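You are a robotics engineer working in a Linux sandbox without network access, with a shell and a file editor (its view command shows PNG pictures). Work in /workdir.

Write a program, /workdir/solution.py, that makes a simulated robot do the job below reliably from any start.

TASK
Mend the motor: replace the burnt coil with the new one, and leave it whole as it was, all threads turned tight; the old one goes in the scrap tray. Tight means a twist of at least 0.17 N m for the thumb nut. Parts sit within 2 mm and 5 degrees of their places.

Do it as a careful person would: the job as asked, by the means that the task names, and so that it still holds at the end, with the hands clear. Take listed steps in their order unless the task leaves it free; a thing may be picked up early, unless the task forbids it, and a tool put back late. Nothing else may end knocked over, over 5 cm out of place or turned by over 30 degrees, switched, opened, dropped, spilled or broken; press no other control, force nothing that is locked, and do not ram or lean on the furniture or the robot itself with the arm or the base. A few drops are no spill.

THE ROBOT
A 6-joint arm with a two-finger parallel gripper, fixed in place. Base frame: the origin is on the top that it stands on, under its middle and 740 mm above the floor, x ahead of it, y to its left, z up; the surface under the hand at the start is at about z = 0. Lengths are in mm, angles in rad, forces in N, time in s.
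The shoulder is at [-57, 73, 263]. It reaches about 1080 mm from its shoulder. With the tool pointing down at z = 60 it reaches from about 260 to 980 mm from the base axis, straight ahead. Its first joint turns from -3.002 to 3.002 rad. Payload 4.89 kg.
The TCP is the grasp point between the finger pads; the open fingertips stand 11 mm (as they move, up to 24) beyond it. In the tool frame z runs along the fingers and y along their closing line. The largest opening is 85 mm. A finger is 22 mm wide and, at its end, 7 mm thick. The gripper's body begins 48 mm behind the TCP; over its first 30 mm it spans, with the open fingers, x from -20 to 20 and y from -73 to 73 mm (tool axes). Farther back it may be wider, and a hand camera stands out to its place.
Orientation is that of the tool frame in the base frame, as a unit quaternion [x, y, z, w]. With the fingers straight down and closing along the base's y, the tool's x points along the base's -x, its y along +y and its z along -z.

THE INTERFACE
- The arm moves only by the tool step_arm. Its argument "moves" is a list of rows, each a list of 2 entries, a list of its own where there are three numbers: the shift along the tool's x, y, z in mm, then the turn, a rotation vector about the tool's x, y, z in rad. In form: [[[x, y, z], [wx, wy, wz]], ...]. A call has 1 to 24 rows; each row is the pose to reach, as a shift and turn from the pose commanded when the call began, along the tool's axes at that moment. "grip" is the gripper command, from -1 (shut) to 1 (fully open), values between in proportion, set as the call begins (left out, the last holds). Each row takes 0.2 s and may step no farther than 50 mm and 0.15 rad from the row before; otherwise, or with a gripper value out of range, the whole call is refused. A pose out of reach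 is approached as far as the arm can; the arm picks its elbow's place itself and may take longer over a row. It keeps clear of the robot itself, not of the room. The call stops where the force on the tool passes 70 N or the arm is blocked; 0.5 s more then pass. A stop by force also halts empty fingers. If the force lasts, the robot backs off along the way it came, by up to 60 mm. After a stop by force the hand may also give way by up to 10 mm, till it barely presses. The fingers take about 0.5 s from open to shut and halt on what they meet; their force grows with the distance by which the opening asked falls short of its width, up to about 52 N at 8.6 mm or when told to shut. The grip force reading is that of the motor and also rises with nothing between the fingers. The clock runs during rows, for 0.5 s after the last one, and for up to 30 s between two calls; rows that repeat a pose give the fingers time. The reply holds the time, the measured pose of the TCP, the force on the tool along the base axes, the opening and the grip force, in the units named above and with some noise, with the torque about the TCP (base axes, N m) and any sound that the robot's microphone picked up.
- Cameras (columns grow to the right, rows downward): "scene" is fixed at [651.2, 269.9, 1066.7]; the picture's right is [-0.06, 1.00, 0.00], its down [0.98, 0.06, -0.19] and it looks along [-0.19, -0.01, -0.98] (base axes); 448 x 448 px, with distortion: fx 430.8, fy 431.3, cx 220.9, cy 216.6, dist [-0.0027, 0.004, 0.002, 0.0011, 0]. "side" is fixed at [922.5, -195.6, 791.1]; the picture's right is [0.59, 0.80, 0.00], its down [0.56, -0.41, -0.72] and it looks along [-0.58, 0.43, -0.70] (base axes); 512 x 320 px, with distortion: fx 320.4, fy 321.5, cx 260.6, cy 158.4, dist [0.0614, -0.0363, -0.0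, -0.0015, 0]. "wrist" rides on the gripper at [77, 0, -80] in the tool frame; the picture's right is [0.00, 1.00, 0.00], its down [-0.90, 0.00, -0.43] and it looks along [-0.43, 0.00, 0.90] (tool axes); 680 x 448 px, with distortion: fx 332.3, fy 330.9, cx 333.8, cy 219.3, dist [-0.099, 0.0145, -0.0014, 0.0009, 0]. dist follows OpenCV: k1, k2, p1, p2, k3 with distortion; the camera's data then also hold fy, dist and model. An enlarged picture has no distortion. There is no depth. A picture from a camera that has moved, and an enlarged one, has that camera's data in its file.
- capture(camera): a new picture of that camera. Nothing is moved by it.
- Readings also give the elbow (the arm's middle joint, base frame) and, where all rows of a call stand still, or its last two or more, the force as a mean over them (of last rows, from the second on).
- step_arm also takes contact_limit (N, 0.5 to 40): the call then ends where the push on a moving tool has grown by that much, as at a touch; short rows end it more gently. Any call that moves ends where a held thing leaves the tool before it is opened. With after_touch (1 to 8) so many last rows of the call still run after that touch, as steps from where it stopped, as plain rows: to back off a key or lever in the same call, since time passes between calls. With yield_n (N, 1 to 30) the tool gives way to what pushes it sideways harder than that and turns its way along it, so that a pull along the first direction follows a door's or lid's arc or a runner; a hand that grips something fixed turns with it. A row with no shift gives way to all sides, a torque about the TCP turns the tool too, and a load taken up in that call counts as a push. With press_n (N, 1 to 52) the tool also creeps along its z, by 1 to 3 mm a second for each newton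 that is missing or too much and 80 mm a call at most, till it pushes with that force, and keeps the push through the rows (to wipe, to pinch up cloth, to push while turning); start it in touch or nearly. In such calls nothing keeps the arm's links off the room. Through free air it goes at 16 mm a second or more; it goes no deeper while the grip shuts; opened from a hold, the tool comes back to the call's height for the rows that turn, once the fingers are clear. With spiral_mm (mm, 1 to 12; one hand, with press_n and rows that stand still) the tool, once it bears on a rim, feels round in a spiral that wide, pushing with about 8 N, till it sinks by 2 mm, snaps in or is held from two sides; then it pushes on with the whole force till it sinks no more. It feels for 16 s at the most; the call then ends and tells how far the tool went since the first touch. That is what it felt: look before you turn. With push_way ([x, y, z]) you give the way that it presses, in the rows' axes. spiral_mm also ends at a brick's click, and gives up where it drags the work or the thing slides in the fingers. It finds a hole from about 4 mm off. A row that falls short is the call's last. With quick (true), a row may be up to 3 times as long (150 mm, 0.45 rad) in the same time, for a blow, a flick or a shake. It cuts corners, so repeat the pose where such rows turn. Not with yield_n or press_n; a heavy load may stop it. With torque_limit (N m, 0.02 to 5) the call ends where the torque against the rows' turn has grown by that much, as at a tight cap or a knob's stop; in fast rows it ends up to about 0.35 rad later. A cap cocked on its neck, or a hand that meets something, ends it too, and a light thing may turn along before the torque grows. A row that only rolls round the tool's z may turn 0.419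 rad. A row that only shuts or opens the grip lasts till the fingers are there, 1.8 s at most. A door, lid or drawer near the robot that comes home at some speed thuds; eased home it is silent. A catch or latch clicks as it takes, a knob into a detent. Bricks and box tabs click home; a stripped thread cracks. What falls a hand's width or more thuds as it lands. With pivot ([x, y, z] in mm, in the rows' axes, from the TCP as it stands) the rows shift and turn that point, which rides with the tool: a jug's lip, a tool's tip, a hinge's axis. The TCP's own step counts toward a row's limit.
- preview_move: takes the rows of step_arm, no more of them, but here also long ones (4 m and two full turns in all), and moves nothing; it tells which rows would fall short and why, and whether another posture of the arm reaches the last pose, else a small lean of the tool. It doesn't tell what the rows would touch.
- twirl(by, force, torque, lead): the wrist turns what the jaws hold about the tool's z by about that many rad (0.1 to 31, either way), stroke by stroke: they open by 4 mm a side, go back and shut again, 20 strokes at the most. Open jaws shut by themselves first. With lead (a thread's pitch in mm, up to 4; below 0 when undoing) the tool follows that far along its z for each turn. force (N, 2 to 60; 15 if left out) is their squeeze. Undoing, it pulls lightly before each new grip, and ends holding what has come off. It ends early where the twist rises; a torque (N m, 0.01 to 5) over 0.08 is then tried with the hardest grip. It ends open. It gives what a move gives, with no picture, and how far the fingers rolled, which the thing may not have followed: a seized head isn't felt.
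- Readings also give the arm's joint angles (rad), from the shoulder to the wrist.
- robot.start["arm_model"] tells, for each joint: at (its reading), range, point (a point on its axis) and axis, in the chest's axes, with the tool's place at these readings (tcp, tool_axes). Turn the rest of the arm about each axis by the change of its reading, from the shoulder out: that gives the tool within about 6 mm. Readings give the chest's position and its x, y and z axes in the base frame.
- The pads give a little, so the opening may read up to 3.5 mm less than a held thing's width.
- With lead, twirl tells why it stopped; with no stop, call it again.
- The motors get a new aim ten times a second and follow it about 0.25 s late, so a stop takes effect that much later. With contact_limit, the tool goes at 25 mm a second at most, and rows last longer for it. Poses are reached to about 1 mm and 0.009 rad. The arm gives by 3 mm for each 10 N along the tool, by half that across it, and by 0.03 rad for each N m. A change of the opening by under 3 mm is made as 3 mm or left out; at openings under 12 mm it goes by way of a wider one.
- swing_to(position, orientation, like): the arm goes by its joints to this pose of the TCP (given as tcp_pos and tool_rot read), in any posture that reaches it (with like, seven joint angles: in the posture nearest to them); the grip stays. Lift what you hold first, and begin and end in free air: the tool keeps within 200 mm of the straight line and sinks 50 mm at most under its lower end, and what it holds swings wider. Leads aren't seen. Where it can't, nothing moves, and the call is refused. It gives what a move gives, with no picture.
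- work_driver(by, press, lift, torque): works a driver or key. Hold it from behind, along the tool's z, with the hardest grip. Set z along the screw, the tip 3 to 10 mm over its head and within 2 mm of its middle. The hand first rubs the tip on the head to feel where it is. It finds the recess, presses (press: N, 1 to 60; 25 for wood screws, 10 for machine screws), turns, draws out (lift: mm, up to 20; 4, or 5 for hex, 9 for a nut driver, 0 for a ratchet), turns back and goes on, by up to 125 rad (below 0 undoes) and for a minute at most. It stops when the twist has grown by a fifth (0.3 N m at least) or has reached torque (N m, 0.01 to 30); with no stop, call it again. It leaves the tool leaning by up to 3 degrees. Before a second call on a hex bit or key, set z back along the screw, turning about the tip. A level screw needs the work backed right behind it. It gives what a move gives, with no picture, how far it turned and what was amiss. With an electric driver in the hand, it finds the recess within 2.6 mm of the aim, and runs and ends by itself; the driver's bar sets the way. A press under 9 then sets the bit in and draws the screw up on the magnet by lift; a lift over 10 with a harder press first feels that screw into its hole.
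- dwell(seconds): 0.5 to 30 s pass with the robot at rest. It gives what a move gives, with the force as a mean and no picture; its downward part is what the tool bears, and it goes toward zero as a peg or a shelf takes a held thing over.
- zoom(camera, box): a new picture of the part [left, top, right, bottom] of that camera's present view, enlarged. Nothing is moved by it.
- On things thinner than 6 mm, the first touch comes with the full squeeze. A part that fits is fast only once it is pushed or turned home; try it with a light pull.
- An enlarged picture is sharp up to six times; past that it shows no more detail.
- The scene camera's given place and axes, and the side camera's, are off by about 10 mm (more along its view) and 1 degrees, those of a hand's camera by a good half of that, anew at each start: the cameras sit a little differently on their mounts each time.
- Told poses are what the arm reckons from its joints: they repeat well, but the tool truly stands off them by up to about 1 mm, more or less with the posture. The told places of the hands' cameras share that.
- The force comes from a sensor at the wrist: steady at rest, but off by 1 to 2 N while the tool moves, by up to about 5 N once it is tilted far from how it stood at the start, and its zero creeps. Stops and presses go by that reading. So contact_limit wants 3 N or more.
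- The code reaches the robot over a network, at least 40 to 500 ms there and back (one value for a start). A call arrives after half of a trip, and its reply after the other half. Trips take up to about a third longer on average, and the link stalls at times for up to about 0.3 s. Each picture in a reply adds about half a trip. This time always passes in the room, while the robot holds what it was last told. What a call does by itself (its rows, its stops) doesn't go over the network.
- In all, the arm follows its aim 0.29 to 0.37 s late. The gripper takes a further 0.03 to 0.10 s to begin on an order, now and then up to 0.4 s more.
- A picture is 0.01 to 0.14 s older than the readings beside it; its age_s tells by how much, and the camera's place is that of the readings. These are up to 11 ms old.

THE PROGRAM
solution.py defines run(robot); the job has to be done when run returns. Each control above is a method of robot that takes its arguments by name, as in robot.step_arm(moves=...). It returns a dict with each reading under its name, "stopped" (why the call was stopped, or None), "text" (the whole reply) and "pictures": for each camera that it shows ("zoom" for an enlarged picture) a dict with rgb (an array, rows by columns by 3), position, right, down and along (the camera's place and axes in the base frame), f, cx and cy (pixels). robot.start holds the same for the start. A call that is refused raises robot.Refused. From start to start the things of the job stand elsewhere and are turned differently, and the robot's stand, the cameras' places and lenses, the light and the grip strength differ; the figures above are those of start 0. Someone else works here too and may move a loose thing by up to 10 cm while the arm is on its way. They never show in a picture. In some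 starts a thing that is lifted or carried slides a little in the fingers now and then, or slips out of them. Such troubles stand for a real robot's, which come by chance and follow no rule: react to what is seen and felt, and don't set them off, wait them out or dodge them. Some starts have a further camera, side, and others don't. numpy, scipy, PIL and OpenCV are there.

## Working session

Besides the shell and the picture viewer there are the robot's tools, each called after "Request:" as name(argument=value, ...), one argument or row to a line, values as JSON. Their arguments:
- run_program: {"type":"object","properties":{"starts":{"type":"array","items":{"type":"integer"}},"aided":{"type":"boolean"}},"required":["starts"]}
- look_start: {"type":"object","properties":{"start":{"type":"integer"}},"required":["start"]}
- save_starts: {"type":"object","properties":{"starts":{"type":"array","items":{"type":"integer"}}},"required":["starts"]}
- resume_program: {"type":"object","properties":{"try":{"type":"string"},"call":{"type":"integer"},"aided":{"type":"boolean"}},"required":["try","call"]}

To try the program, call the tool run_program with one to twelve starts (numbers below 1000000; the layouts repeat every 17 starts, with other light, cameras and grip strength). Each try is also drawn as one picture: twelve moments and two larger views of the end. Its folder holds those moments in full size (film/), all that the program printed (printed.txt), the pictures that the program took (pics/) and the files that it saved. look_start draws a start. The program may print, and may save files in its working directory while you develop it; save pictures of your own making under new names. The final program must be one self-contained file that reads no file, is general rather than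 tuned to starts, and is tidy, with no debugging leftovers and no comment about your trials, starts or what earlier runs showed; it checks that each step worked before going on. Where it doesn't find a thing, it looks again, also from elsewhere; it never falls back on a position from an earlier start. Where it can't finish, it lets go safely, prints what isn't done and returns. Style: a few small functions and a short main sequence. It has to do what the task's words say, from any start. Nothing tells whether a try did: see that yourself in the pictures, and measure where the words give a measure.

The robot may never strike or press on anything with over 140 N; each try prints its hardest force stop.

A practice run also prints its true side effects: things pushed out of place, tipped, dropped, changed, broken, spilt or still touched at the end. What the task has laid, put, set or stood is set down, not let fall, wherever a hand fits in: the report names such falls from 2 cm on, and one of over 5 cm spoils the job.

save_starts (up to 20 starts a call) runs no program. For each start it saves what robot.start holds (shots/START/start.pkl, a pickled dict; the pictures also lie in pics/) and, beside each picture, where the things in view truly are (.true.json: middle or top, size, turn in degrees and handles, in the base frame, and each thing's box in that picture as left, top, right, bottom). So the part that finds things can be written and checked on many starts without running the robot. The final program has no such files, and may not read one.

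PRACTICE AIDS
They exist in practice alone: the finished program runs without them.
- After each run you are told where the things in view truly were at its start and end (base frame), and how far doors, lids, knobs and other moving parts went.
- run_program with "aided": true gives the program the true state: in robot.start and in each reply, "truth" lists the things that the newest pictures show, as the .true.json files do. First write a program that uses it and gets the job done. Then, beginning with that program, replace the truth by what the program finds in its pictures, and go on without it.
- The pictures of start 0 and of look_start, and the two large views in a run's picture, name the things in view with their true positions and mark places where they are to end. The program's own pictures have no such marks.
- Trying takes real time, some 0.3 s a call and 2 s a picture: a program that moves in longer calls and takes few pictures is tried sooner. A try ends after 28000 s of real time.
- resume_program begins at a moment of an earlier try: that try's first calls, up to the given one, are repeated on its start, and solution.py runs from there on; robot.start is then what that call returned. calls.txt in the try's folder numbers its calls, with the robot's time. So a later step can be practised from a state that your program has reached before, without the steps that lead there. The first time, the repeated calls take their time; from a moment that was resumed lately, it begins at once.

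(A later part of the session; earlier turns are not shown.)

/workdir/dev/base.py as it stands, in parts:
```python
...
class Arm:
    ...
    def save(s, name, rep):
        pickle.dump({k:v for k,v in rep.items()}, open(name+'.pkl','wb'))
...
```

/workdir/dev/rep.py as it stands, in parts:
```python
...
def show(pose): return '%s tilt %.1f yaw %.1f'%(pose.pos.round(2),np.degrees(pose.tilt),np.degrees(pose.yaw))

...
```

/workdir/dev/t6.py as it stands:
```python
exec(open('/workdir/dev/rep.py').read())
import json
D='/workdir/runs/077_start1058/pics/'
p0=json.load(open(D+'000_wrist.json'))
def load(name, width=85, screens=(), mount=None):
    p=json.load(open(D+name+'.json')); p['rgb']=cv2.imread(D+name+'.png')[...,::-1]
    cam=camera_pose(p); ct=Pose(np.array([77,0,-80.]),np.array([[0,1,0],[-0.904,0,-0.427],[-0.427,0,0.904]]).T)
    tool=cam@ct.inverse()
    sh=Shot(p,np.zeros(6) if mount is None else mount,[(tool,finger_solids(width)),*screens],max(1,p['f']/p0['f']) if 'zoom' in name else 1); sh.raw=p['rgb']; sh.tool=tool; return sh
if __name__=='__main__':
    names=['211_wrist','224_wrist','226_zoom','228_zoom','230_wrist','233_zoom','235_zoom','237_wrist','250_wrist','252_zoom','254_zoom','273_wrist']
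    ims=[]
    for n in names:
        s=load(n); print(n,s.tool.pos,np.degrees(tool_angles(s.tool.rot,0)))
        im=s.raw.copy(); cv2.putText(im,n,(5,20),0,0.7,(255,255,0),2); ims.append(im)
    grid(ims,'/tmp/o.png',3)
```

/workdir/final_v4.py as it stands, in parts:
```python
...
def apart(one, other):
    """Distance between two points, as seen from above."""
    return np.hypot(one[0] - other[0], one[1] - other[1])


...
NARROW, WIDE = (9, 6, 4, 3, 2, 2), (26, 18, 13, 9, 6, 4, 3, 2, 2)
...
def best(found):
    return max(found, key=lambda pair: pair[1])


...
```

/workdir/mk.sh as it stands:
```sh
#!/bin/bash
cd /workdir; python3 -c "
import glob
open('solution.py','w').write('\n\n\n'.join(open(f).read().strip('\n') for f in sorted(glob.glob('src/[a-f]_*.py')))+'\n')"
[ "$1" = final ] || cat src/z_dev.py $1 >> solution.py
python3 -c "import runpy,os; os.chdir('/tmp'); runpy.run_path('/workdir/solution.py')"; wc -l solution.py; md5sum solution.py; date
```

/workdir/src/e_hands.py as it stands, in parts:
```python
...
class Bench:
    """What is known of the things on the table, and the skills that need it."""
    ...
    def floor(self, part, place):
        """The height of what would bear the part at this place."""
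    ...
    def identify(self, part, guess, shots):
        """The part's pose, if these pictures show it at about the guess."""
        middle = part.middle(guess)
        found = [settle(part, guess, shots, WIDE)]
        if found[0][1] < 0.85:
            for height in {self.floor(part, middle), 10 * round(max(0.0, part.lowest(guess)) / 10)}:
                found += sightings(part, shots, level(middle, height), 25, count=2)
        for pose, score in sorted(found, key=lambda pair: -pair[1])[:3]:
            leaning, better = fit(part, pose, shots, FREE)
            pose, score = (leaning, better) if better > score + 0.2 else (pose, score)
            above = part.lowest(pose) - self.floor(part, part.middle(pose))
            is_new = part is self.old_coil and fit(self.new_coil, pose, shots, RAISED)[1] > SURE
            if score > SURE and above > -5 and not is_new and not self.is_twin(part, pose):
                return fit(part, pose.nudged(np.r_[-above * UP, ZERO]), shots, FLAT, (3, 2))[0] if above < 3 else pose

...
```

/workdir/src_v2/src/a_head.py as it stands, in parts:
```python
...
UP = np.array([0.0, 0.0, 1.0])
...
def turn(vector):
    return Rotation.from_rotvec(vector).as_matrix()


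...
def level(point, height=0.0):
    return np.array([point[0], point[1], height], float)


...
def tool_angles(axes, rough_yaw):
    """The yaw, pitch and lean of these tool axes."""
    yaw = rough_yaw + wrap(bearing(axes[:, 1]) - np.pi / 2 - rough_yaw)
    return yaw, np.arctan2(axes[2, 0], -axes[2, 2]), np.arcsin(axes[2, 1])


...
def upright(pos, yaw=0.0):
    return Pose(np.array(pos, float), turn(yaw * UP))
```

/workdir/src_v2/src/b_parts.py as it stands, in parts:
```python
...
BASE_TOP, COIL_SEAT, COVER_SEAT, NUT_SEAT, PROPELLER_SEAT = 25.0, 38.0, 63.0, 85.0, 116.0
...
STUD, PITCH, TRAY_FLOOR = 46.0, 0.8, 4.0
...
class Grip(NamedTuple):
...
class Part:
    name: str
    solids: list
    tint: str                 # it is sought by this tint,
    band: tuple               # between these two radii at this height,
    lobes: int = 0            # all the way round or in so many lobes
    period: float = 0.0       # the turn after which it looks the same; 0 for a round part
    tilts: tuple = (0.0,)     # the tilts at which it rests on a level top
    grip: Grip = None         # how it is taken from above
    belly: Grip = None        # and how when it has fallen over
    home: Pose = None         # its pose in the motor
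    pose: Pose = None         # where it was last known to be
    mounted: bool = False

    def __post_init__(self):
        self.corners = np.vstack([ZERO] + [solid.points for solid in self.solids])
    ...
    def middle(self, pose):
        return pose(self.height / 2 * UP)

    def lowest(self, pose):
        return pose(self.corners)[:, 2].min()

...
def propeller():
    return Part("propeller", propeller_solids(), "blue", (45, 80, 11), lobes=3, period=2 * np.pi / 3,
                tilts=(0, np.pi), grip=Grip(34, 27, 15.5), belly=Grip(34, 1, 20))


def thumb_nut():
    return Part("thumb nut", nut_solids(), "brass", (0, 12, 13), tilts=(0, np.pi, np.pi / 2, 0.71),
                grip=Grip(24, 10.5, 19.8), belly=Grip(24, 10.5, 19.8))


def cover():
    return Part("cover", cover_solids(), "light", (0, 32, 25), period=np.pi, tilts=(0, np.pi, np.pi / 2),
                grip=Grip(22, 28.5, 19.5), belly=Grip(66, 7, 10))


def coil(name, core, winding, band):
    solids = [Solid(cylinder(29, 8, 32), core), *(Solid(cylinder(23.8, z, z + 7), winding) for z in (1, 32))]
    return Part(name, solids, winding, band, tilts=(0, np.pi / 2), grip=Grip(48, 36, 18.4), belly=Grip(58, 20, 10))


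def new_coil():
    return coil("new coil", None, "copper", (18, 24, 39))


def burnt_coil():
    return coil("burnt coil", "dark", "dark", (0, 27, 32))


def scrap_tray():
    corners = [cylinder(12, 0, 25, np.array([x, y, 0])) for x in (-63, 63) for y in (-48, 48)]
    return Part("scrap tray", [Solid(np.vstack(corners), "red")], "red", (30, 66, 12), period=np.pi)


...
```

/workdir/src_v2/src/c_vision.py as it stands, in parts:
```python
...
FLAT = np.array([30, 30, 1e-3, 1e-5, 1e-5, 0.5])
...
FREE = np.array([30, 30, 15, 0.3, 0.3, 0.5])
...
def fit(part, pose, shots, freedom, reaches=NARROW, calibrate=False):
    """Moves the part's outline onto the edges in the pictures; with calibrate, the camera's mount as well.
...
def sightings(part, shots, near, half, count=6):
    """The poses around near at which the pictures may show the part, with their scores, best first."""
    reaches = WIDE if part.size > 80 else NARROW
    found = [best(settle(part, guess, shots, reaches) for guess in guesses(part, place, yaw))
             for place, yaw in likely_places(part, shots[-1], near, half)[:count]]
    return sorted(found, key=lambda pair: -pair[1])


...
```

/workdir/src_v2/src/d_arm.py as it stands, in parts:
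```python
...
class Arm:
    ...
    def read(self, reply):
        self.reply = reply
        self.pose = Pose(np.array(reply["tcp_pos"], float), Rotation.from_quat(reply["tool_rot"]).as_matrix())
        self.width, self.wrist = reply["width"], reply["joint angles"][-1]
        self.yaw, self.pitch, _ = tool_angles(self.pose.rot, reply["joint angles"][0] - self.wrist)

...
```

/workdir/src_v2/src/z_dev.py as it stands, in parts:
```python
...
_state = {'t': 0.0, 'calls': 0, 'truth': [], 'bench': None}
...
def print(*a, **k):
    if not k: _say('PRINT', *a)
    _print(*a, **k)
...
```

View /tmp/o.png

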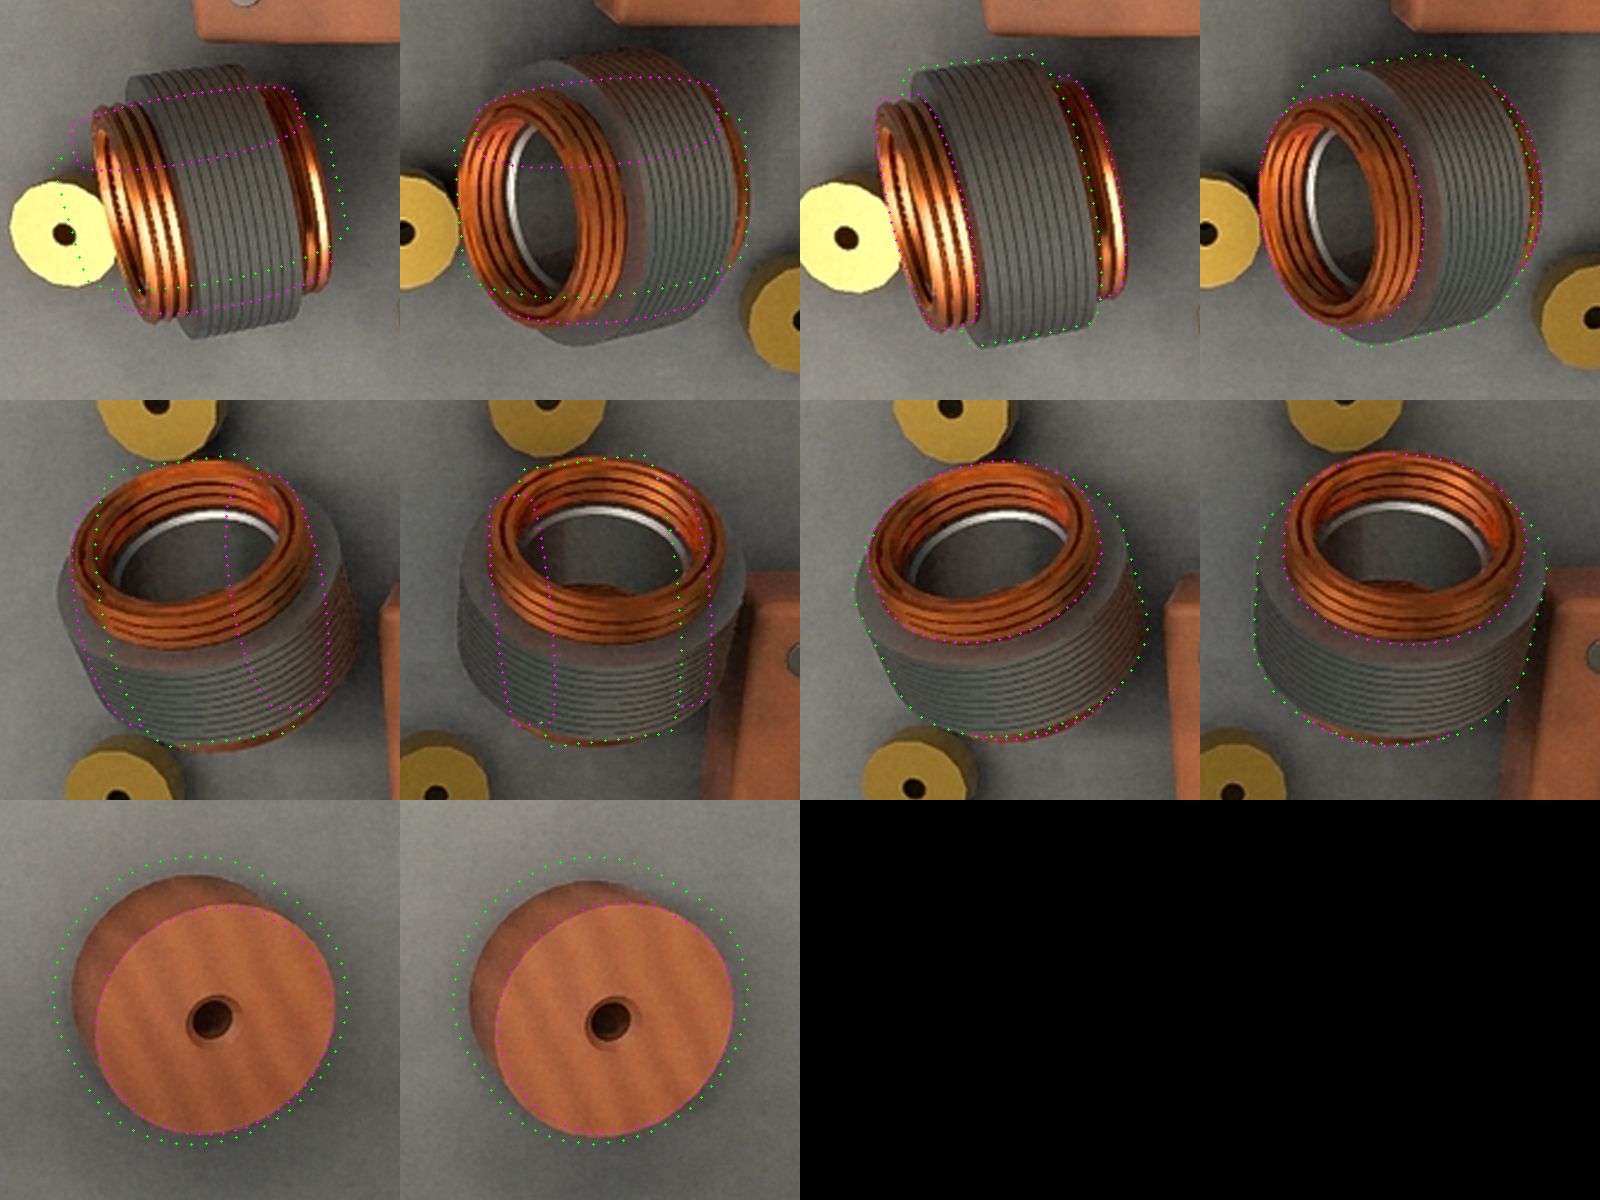

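```bash
cd /workdir; cat > solution.py <<'EOF'
def run(robot):
    s = robot.start
    print(s['text'][:900])
    for k in range(5):
        r = robot.capture(camera='scene')
        print(r.get('t'), [(t['name'], t.get('centre'), t.get('tilt')) for t in r.get('truth', []) if 'cover' in t['name']])
EOF
```

```text
(no output)
```

Request:
resume_program(
  try="077_start1048",
  call=227,
  aided=true,
)

```text
start 1048: the program ran to its end; ended at 454 s after 5 calls; force stops 0; side effects: motor cover on the floor; picture: runs/078_start1048/film.png
truly, at the start (base frame, mm): new coil middle [506.0, 97.0, 20.0], turned -36.0 degrees; motor cover middle [500.0, 250.0, 81.0], turned 0.0 degrees; thumb nut middle [454.0, 250.0, 93.0], turned 0.0 degrees; thumb nut middle [546.0, 250.0, 93.0], turned 0.0 degrees; fan propeller middle [499.0, 264.0, 134.0], turned 0.0 degrees; burnt coil middle [500.0, 250.0, 58.0], turned 0.0 degrees; motor scrap top [796.0, 198.0, 4.0], turned 8.0 degrees; fan motor leaflet middle [405.0, 522.0, 133.0], turned 10.0 degrees; rotor stand middle [690.0, 360.0, 8.0], turned 0.0 degrees
truly, at the end (base frame, mm): motor rotor middle [500.0, 250.0, 86.0], turned 1.0 degrees; new coil middle [500.0, 250.0, 58.0], turned -20.0 degrees; motor cover middle [875.0, -246.0, -722.0], turned -37.0 degrees; thumb nut middle [580.0, 145.0, 8.0], turned -113.0 degrees; thumb nut middle [640.0, 250.0, 8.0], turned -67.0 degrees; fan propeller middle [654.0, 39.0, 18.0], turned 0.0 degrees; burnt coil middle [797.0, 198.0, 24.0], turned 4.0 degrees; motor scrap top [796.0, 198.0, 4.0], turned 8.0 degrees; rotor stand middle [690.0, 360.0, 8.0], turned 0.0 degrees; fan motor leaflet middle [405.0, 522.0, 133.0], turned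 10.0 degrees; scrap tray middle [796.0, 198.0, 13.0], turned 8.0 degrees; pivot block middle [360.0, -70.0, 15.0], turned -14.0 degrees
t: 453.5
tcp_pos: [499.4, 250.4, 194.4]
tool_rot: [0.001, 1.0, 0.001, -0.002]
ft_force: [0.6, 0.2, 0.1]
mean force: [0.32, 0.24, 0.16]
ft_torque: [-0.02, 0.07, 0.01]
width: 34.0
gripper_force: 0.0
joint angles: [0.248, 0.19, 0.0, 2.051, 2.239, 1.567, 0.25]
elbow: [136.8, 26.8, 680.0]
joints allow a turn about the tool's z of: [2.793, -3.316]
chest position: [0.0, 0.1, 263.2]
chest axes: [[1.0, 0.0, 0.0], [0.0, 1.0, 0.0], [0.0, 0.0, 1.0]]
heard: thud
None [('motor cover', [877.0, -240.0, -719.0], 169)]
None [('motor cover', [876.0, -246.0, -721.0], 172)]
None [('motor cover', [873.0, -245.0, -721.0], 174)]
None [('motor cover', [877.0, -246.0, -722.0], 175)]
None [('motor cover', [875.0, -246.0, -722.0], 179)]
```

```bash
cd /workdir; cp final_v4.py solution.py; ls -t runs | head -2
```

```text
078_start1048
077_start1048
```

```bash
cd /workdir; cat > solution.py <<'EOF'
def run(robot):
    s = robot.start
    print(s['text'][:900])
    print([(t['name'], t.get('centre'), t.get('tilt')) for t in s.get('truth', []) if 'cover' in t['name']])
    for k in range(6):
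        r = robot.capture(camera='wrist' if k == 1 else 'scene')
        print(r.get('t'), [(t['name'], t.get('centre'), t.get('tilt')) for t in r.get('truth', []) if 'cover' in t['name']])
EOF
```

```text
(no output)
```

Request:
resume_program(
  try="077_start1048",
  call=225,
  aided=true,
)

```text
start 1048: the program ran to its end; ended at 452 s after 6 calls; force stops 0; side effects: motor cover is still touched; picture: runs/079_start1048/film.png
truly, at the start (base frame, mm): new coil middle [506.0, 97.0, 20.0], turned -36.0 degrees; motor cover middle [500.0, 250.0, 81.0], turned 0.0 degrees; thumb nut middle [454.0, 250.0, 93.0], turned 0.0 degrees; thumb nut middle [546.0, 250.0, 93.0], turned 0.0 degrees; fan propeller middle [499.0, 264.0, 134.0], turned 0.0 degrees; burnt coil middle [500.0, 250.0, 58.0], turned 0.0 degrees; motor scrap top [796.0, 198.0, 4.0], turned 8.0 degrees; fan motor leaflet middle [405.0, 522.0, 133.0], turned 10.0 degrees; rotor stand middle [690.0, 360.0, 8.0], turned 0.0 degrees
truly, at the end (base frame, mm): motor rotor middle [500.0, 250.0, 86.0], turned 0.0 degrees; new coil middle [500.0, 250.0, 58.0], turned -20.0 degrees; motor cover middle [492.0, 102.0, 165.0], turned 0.0 degrees; thumb nut middle [580.0, 145.0, 8.0], turned -113.0 degrees; thumb nut middle [640.0, 250.0, 8.0], turned -67.0 degrees; fan propeller middle [654.0, 39.0, 18.0], turned 0.0 degrees; burnt coil middle [797.0, 198.0, 24.0], turned 4.0 degrees; motor scrap top [796.0, 198.0, 4.0], turned 8.0 degrees; pivot block middle [360.0, -70.0, 15.0], turned -14.0 degrees; scrap tray middle [796.0, 198.0, 13.0], turned 8.0 degrees; rotor stand middle [690.0, 360.0, 8.0], turned 0.0 degrees; washer rest middle [860.0, 10.0, 7.0],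 turned -9.0 degrees; fan motor leaflet middle [405.0, 522.0, 133.0], turned 10.0 degrees
t: 450.8
tcp_pos: [491.8, 102.0, 195.2]
tool_rot: [0.001, 1.0, 0.002, -0.001]
ft_force: [0.2, 0.3, -0.6]
ft_torque: [-0.03, 0.02, -0.01]
width: 21.9
gripper_force: 57.2
joint angles: [-0.077, 0.051, 0.0, 2.211, 2.26, 1.567, -0.075]
elbow: [81.9, 5.0, 688.0]
joints allow a turn about the tool's z of: [3.142, -2.967]
chest position: [0.0, 0.1, 263.2]
chest axes: [[1.0, 0.0, 0.0], [0.0, 1.0, 0.0], [0.0, 0.0, 1.0]]
[('motor cover', [492.0, 102.0, 165.0], 0)]
None [('motor cover', [492.0, 102.0, 165.0], 0)]
None [('motor cover', [492.0, 102.0, 165.0], 0)]
None [('motor cover', [492.0, 102.0, 165.0], 0)]
None [('motor cover', [492.0, 102.0, 165.0], 0)]
None [('motor cover', [492.0, 102.0, 165.0], 0)]
None [('motor cover', [492.0, 102.0, 165.0], 0)]
```

```bash
cd /workdir; cp final_v4.py solution.py; ls -t runs | head -2
```

```text
079_start1048
078_start1048
```

```bash
cd /workdir; cat > dev/t8.py <<'EOF'
__name__='x'
exec(open('/workdir/dev/t6.py').read())
part=new_coil()
# calibrate the mount on the parked propeller and cover
mount=np.zeros(6)
shots=[load(n,mount=mount) for n in ('002_wrist','005_wrist','009_wrist','011_wrist')]
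pr=propeller()
for s in shots: print(s.tool.pos, np.degrees(tool_angles(s.tool.rot,0)))
seen=[sightings(pr,[s],level(s.tool.pos,116),60,count=1)[0] for s in shots[2:]]
pose=upright(level(np.mean([v.pos for v,_ in seen],0),116),seen[0][0].yaw)
pose,sc=fit(pr,pose,shots[2:],FLAT,(30,22,16,12,9,6,4,3,2,2),calibrate=True); print(show(pose),sc,mount)
np.save('/tmp/m1058.npy',mount)
for tilts in ((0,np.pi/2),(0,np.pi/2,0.5,1.05),(0,np.pi/2,0.4,0.8,1.2)):
    part.tilts=tilts; print(tilts)
    for n in ('224_wrist','230_wrist','237_wrist','240_wrist','244_wrist','250_wrist'):
        s=load(n,mount=mount); t=time.time()
        print('  ',n,' | '.join('%s %.0f %.2f'%(part.middle(p).round(),np.degrees(p.tilt),sc) for p,sc in sightings(part,[s],level(s.tool.pos),300)[:3]),round(time.time()-t,1))
    for names,mid in ((('226_zoom','228_zoom'),[511,209,0]),(('252_zoom','254_zoom'),[509,199,0]),(('257_zoom','259_zoom'),[262,-70,0])):
        shots=[load(n,mount=mount) for n in names]
        for p,s in sightings(part,shots,np.array(mid,float),25,count=2):
            q,s2=fit(part,p,shots,FREE); print('  ',names[0],show(p),round(s,2),'free',show(q),part.middle(q),'low',part.lowest(q).round(1),round(s2,2))
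EOF
python3 dev/t8.py; cat dev/x19.py | head -50
```

```text
[499.46 120.59 399.73] [90.23 -0.15  0.01]
[405.11 258.04 299.97] [90.23 -0.11 -0.01]
[405.6  257.37 300.04] [-89.81  -0.32  -0.18]
[429.76  99.59 339.88] [ 0.25 -0.41 -0.03]
[399.98 248.85 116.  ] tilt 0.0 yaw -29.7 0.997093023255814 [ 2.47 -2.02 -6.98  0.01  0.01  0.  ]
(0, 1.5707963267948966)
   224_wrist [733. 247.  29.] 90 0.44 | [346. 217.  29.] 90 0.40 | [508. 192.  20.] 0 0.35 0.9
   230_wrist [585. 351.  28.] 90 0.57 | [819. 334.  20.] 0 0.35 | [510. 178.  28.] 90 0.35 0.8
   237_wrist [507. 181.  28.] 90 0.47 | [715. 316.  20.] 0 0.42 | [353. 215.  18.] 0 0.37 0.8
   240_wrist [510. 167.  31.] 90 0.52 | [508. 199.  31.] 90 0.45 | [715. 318.  21.] 0 0.40 0.9
   244_wrist [506. 181.  30.] 90 0.52 | [723. 313.  29.] 90 0.43 | [731. 244.  20.] 0 0.42 0.8
   250_wrist [265. -70.  21.] 0 0.64 | [508. 187.  21.] 0 0.59 | [351. 210.  29.] 90 0.43 0.8
   226_zoom [502.96 163.68  28.82] tilt 90.0 yaw 127.6 0.25 free [503.63 163.41  27.73] tilt 89.6 yaw 129.2 [518.74 175.73  27.86] low -1.2 0.23
   226_zoom [505.38 240.84  27.31] tilt 90.0 yaw -88.8 0.21 free [502.56 241.27  28.12] tilt 84.8 yaw -88.2 [483.15 240.55  29.89] low 0.0 0.26
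   252_zoom [498.76 169.61  27.44] tilt 90.0 yaw 141.5 0.29 free [502.41 164.76  28.6 ] tilt 93.8 yaw 138.9 [515.3  179.33  27.3 ] low -2.3 0.3
   252_zoom [461.63 218.88  30.27] tilt 90.0 yaw 90.1 0.18 free [464.57 219.7   31.35] tilt 81.6 yaw 89.2 [483.86 219.75  34.19] low 3.9 0.2
   257_zoom [266.72 -76.33  17.35] tilt 0.0 yaw 0.5 0.45 free [269.49 -81.4   23.12] tilt 6.3 yaw 4.6 [268.96 -79.34  42.51] low 21.5 0.66
(0, 1.5707963267948966, 0.5, 1.05)
   224_wrist [509. 199.  32.] 60 0.90 | [731. 246.  31.] 60 0.51 | [446. 207.  28.] 29 0.42 2.2
   230_wrist [585. 351.  28.] 90 0.57 | [725. 319.  33.] 60 0.40 | [513. 175.  29.] 60 0.37 2.2
   237_wrist [510. 177.  26.] 29 0.54 | [348. 226.  32.] 60 0.54 | [720. 313.  27.] 29 0.51 2.2
   240_wrist [508. 198.  31.] 60 0.90 | [510. 167.  31.] 90 0.52 | [715. 318.  21.] 0 0.40 2.2
   244_wrist [508. 202.  29.] 60 0.80 | [354. 215.  32.] 60 0.53 | [722. 312.  27.] 29 0.50 2.1
   250_wrist [505. 201.  31.] 60 0.95 | [265. -70.  21.] 0 0.64 | [450. 206.  32.] 60 0.55 2.1
   226_zoom [502.96 163.68  28.82] tilt 90.0 yaw 127.6 0.25 free [503.63 163.41  27.73] tilt 89.6 yaw 129.2 [518.74 175.73  27.86] low -1.2 0.23
   226_zoom [505.38 240.84  27.31] tilt 90.0 yaw -88.8 0.21 free [502.56 241.27  28.12] tilt 84.8 yaw -88.2 [483.15 240.55  29.89] low 0.0 0.26
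   252_zoom [512.87 174.5    7.33] tilt 28.6 yaw -164.0 0.36 free [507.12 169.3    8.14] tilt 33.5 yaw -165.1 [508.04 180.02  24.41] low -4.2 0.26
   252_zoom [474.77 201.3   20.94] tilt 60.2 yaw -180.0 0.21 free [469.49 195.76  32.05] tilt 66.4 yaw 177.8 [470.04 213.62  39.86] low 8.7 0.24
   257_zoom [251.17 -79.1   10.4 ] tilt 28.6 yaw 122.9 0.5 free [261.15 -70.68  15.46] tilt 11.7 yaw 122.5 [263.92 -73.49  34.56] low 11.6 0.62
(0, 1.5707963267948966, 0.4, 0.8, 1.2)
   224_wrist [511. 201.  32.] 69 0.64 | [730. 252.  32.] 69 0.52 | [448. 215.  32.] 69 0.51 2.9
   230_wrist [585. 351.  28.] 90 0.57 | [515. 172.  28.] 69 0.53 | [816. 351.  30.] 69 0.39 2.8
   237_wrist [510. 176.  31.] 46 0.76 | [355. 225.  29.] 46 0.49 | [718. 312.  27.] 23 0.47 2.7
   240_wrist [508. 200.  28.] 69 0.57 | [510. 167.  31.] 90 0.52 | [723. 257.  33.] 69 0.43 2.7
   244_wrist [513. 184.  24.] 23 0.77 | [355. 212.  32.] 69 0.54 | [734. 246.  31.] 46 0.47 2.6
   250_wrist [506. 201.  33.] 69 0.93 | [265. -70.  21.] 0 0.64 | [350. 209.  31.] 69 0.48 2.6
   226_zoom [525.23 166.25  -2.15] tilt 45.8 yaw -156.3 0.25 free [526.71 166.5   -7.21] tilt 47.5 yaw -159.5 [520.56 179.5    5.96] low -24.0 0.36
   226_zoom [505.38 240.84  27.31] tilt 90.0 yaw -88.8 0.21 free [502.56 241.27  28.12] tilt 84.8 yaw -88.2 [483.15 240.55  29.89] low 0.0 0.26
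   252_zoom [512.1  209.71  14.69] tilt 45.8 yaw -6.1 0.44 free [506.75 218.45  20.5 ] tilt 61.1 yaw 2.0 [507.86 201.42  29.93] low -1.0 0.95
   252_zoom [461.63 218.88  30.27] tilt 90.0 yaw 90.1 0.18 free [464.57 219.7   31.35] tilt 81.6 yaw 89.2 [483.86 219.75  34.19] low 3.9 0.2
   257_zoom [268.16 -62.79   9.26] tilt 22.9 yaw -30.2 0.54 free [262.26 -69.76  15.45] tilt 11.7 yaw -22.4 [264.36 -73.09  34.55] low 11.6 0.62


_state['limit'] = 3000
# dev only: a wrong belief about the turn in the fingers, before or after the look
_rng = [None]; _seen = set()
_review = Bench.review_hold
def _spoil(arm):
    a = np.radians(_rng[0].uniform(5, 20)) * _rng[0].choice([-1, 1])
    arm.hold = arm.hold @ upright(ZERO, a); return round(np.degrees(a), 1)
def _review2(self):
    arm = self.arm; first = arm.load.name not in _seen; _seen.add(arm.load.name)
    a = _spoil(arm) if first else 0
    before = arm.pose @ arm.hold
    _review(self)
    after = arm.pose @ arm.hold
    print('LOOK', arm.load.name, 'spoilt', a, 'believed %.1f seen %.1f' % (np.degrees(before.yaw), np.degrees(after.yaw)), 'TRUE', _truth(arm.load.name))
    if first and _state['late']: print('LATE', _spoil(arm))
Bench.review_hold = _review2
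_is_seated = is_seated
def is_seated(part, pose):
    r = _is_seated(part, pose); print('SEAT', part.name, r, _show(part.home.inverse() @ pose), 'TRUE', _truth(part.name)); return r
_plan = plan
def plan(bench):
    seed = int(bench.arm.robot.start['pictures']['wrist']['rgb'].sum()) % 100000
    _rng[0] = np.random.default_rng(seed); _state['late'] = seed % 3 > 0
    p = _plan(bench)
    return p
```

```bash
cd /workdir; md5sum solution.py final_v4.py; cp -r src src_v4 2>/dev/null; python3 - <<'EOF'
import re
p='/workdir/src/b_parts.py'; s=open(p).read()
old='''    return Part(name, solids, winding, band, tilts=(0, np.pi / 2), grip=Grip(48, 36, 18.4), belly=Grip(58, 20, 10))'''
new='''    return Part(name, solids, winding, band, tilts=(0, np.pi / 6, np.pi / 3, np.pi / 2),
                grip=Grip(48, 36, 18.4), belly=Grip(58, 20, 10))'''
assert old in s; s=s.replace(old,new)
old='''# the tilts at which it rests on a level top'''
assert old in s; s=s.replace(old,'# the tilts at which it may come to rest')
open(p,'w').write(s)
p='/workdir/src/e_hands.py'; s=open(p).read()
old='''            leaning, better = fit(part, pose, shots, FREE)
            pose, score = (leaning, better) if better > score + 0.2 else (pose, score)
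'''
new='''            leaning, better = best(fit(part, pose, shots, FREE, reaches) for reaches in (NARROW, WIDE))
            floats = part.lowest(leaning) > self.floor(part, part.middle(leaning)) + 5
            pose, score = (leaning, better - 0.1 * floats) if better > score + 0.2 else (pose, score)
'''
assert old in s; s=s.replace(old,new)
open(p,'w').write(s)
EOF
cat > dev/t9.py <<'EOF'
__name__='x'
exec(open('/workdir/dev/t6.py').read())
mount=np.load('/tmp/m1058.npy')
b=Bench.__new__(Bench)
b.propeller, b.cover, b.nuts = propeller(), cover(), [thumb_nut(), thumb_nut()]
b.old_coil, b.new_coil, b.tray = burnt_coil(), new_coil(), scrap_tray()
b.parts = [b.propeller, b.cover, *b.nuts, b.old_coil, b.new_coil, b.tray]
b.motor=upright([400,250,0]); part=b.new_coil; part.home=upright([400,250,38])
zs={k:[load(n,mount=mount) for n in k] for k in (('226_zoom','228_zoom'),('252_zoom','254_zoom'),('257_zoom','259_zoom'))}
for k in list(zs)[:2]:
    t=time.time(); r=b.identify(part,upright([511,209,0]),zs[k]); print('from slip place',k[0],r and show(r),round(time.time()-t,1))
for n in ('224_wrist','230_wrist','237_wrist','240_wrist','244_wrist','250_wrist'):
    s=load(n,mount=mount)
    for p,sc in sightings(part,[s],level(s.tool.pos),300)[:2]:
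        if sc<0.5: continue
        m=part.middle(p)
        for k in zs:
            if apart(m,[509,199] if k[0]<'257' else [262,-70])<40:
                r=b.identify(part,p,zs[k]); print(n,m.round(),round(np.degrees(p.tilt)),round(sc,2),k[0],r and show(r))
EOF
python3 dev/t9.py; ls -d runs/*/shots.pkl | wc -l; sed -n 1,60p dev/drill.py
```

```text
7c3350c96bcc4fef7122544ddcf58bef  solution.py
7c3350c96bcc4fef7122544ddcf58bef  final_v4.py
from slip place 226_zoom None 1.8
from slip place 252_zoom [506.79 218.26  21.52] tilt 61.1 yaw -14.0 1.7
224_wrist [509. 199.  32.] 60 0.9 226_zoom [508.96 216.72  21.11] tilt 60.0 yaw 3.3
224_wrist [509. 199.  32.] 60 0.9 252_zoom [506.96 217.88  21.11] tilt 60.0 yaw 3.3
237_wrist [510. 177.  26.] 30 0.53 226_zoom [508.96 216.72  21.11] tilt 60.0 yaw 3.3
237_wrist [510. 177.  26.] 30 0.53 252_zoom None
240_wrist [508. 198.  31.] 60 0.91 226_zoom [508.96 216.72  21.11] tilt 60.0 yaw 3.3
240_wrist [508. 198.  31.] 60 0.91 252_zoom [506.96 217.88  21.11] tilt 60.0 yaw 3.3
240_wrist [510. 167.  31.] 90 0.52 226_zoom [508.96 216.72  21.11] tilt 60.0 yaw 3.3
240_wrist [510. 167.  31.] 90 0.52 252_zoom None
244_wrist [508. 202.  29.] 60 0.79 226_zoom [508.96 216.72  21.11] tilt 60.0 yaw 3.3
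244_wrist [508. 202.  29.] 60 0.79 252_zoom [506.96 217.88  21.11] tilt 60.0 yaw 3.3
250_wrist [505. 201.  31.] 60 0.95 226_zoom [508.96 216.72  21.11] tilt 60.0 yaw 3.3
250_wrist [505. 201.  31.] 60 0.95 252_zoom [506.96 217.88  21.11] tilt 60.0 yaw 3.3
250_wrist [265. -70.  21.] 0 0.64 257_zoom None
152


# dev only: drop a part askew again and again, and fetch it each time
_state['limit'] = 2600
def _toss(bench, part, rng):
    arm = bench.arm
    spots = [s for s in bench.free_spots(part) if s[0] > 430] or list(bench.free_spots(part)); spot = spots[int(rng.integers(0, min(6, len(spots))))]
    pitch, yaw = rng.uniform(*PITCHES), rng.uniform(-1.2, 1.2)
    bench.carry(spot, yaw)
    arm.travel(level(spot, rng.uniform(*HEIGHTS[part.name])), yaw, pitch, over=0)
    arm.load = None; arm.jaws(85); part.pose = upright(level(spot))
    arm.move(level(arm.aim.pos, 260), yaw)
    arm.look(); _say('DROP', part.name, round(np.degrees(pitch)), _truth(part.name))
def _drill(bench, part):
    rng = np.random.default_rng(int(bench.arm.robot.start['pictures']['wrist']['rgb'].sum()) % 100000)
    bench.map_table()
    for k in range(ROUNDS):
        t0 = _state['t']
        if not attempt(bench, fetch, part): _say('RESULT FAILED', part.name); return
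        _say('RESULT ok', part.name, round(_state['t'] - t0))
        if k < ROUNDS - 1 and _state['t'] < 1500: _toss(bench, part, rng)
        else: break
    bench.park()
_plan = plan
def plan(bench):
    kind = KINDS[int(bench.arm.robot.start['pictures']['wrist']['rgb'].sum()) % len(KINDS)]
    n, part = {'p': (3, bench.propeller), 'k': (3, bench.new_coil), 'n': (4, bench.nuts[0]), 'c': (6, bench.cover)}[kind]
    return _plan(bench)[:n] + [('x', _drill, part)]
ROUNDS, PITCHES = 7, (0.6, 1.45)
HEIGHTS = {'thumb nut': (90, 150), 'cover': (100, 160), 'new coil': (80, 100), 'propeller': (140, 200)}
KINDS = 'pknnc'
```

```bash
cd /workdir; python3 -c "
import numpy as np; print(np.load('/tmp/m1058.npy').tolist())" > /tmp/m.txt; cat > dev/x20.py <<EOF


# dev only: go on from just after the new coil slipped
_state['limit'] = 1900
_plan = plan
def _restore(bench):
    arm = bench.arm; arm.mount[:] = $(cat /tmp/m.txt)
    truth = arm.robot.start['truth']; print([(t['name'], t.get('centre'), t.get('yaw')) for t in truth])
    motor = bench.motor = upright([400, 249.3, 0])
    seats = {bench.cover: COVER_SEAT * UP, bench.old_coil: COIL_SEAT * UP, bench.new_coil: COIL_SEAT * UP,
             bench.nuts[0]: (-STUD, 0, NUT_SEAT), bench.nuts[1]: (STUD, 0, NUT_SEAT), bench.propeller: PROPELLER_SEAT * UP}
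    for part, seat in seats.items(): part.home = motor @ upright(seat)
    nuts = list(bench.nuts)
    for t in truth:
        part = {'motor cover': bench.cover, 'fan propeller': bench.propeller, 'burnt coil': bench.old_coil, 'scrap tray': bench.tray}.get(t['name']) or (t['name'] == 'thumb nut' and nuts.pop())
        if part:
            y = np.radians(t['yaw']); c = np.array(t['centre'], float)
            part.pose = upright(level(c - turn(y * UP) @ [-1.0, 14, 0]), y - np.radians(30)) if part is bench.propeller else upright(level(c), y)
    bench.new_coil.pose = upright([511, 209, 0])
def plan(bench):
    return [('restore', _restore), _plan(bench)[7]]
EOF
./mk.sh dev/x20.py
```

```text
1372 solution.py
a56486eb7d3b4e1b127f37cb0d440b2e  solution.py
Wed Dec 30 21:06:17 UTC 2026
```

Request:
resume_program(
  try="077_start1058",
  call=240,
  aided=true,
)

```text
start 1058: the program ran to its end; ended at 720 s after 180 calls; force stops 0; side effects: none; picture: runs/080_start1058/film.png
truly, at the start (base frame, mm): new coil middle [616.0, 170.0, 20.0], turned -91.0 degrees; motor cover middle [400.0, 250.0, 81.0], turned 0.0 degrees; thumb nut middle [354.0, 250.0, 93.0], turned 0.0 degrees; thumb nut middle [446.0, 250.0, 93.0], turned 0.0 degrees; fan propeller middle [399.0, 264.0, 134.0], turned 0.0 degrees; burnt coil middle [400.0, 250.0, 58.0], turned 0.0 degrees; motor scrap top [785.0, 293.0, 4.0], turned 8.0 degrees; fan motor leaflet middle [349.0, 547.0, 133.0], turned 6.0 degrees
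truly, at the end (base frame, mm): motor rotor middle [400.0, 250.0, 86.0], turned 0.0 degrees; new coil middle [509.0, 199.0, 31.0], turned -104.0 degrees; motor cover middle [600.0, 50.0, 18.0], turned 6.0 degrees; thumb nut middle [540.0, 249.0, 8.0], turned -65.0 degrees; thumb nut middle [520.0, 159.0, 8.0], turned -111.0 degrees; fan propeller middle [409.0, 73.0, 18.0], turned 0.0 degrees; burnt coil middle [785.0, 293.0, 24.0], turned 3.0 degrees; motor scrap top [785.0, 293.0, 4.0], turned 8.0 degrees; rotor stand middle [590.0, 360.0, 8.0], turned 0.0 degrees; scrap tray middle [785.0, 293.0, 13.0], turned 8.0 degrees; washer rest middle [760.0, 10.0, 7.0], turned -9.0 degrees; fan motor leaflet middle [349.0, 547.0, 133.0], turned 6.0 degrees; pivot block middle [260.0, -70.0, 15.0], turned -14.0 degrees
[('motor rotor', [400.0, 250.0, 86.0], 0.0), ('new coil', [509.0, 199.0, 31.0], -104.0), ('motor cover', [600.0, 50.0, 18.0], 6.0), ('thumb nut', [540.0, 249.0, 8.0], -65.0), ('thumb nut', [520.0, 159.0, 8.0], -111.0), ('fan propeller', [409.0, 73.0, 18.0], 0.0), ('burnt coil', [785.0, 293.0, 24.0], 3.0), ('motor scrap', None, 8.0), ('pivot block', [260.0, -70.0, 15.0], -14.0)]
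Trouble: the hand met something on its way to the new coil.
Trouble: the hand met something on its way to the new coil.
Trouble: the hand met something on its way to the new coil.
Trouble: the hand met something on its way to the new coil.
Trouble: the hand met something on its way to the new coil.
Trouble: the hand met something on its way to the new coil.
Trouble: the hand met something on its way to the new coil.
Trouble: the hand met something on its way to the new coil.
Trouble: the hand met something on its way to the new coil.
Trouble: the hand met something on its way to the new coil.
Trouble: the hand met something on its way to the new coil.
Trouble: the hand met something on its way to the new coil.
Not done: fitting the new coil.
```

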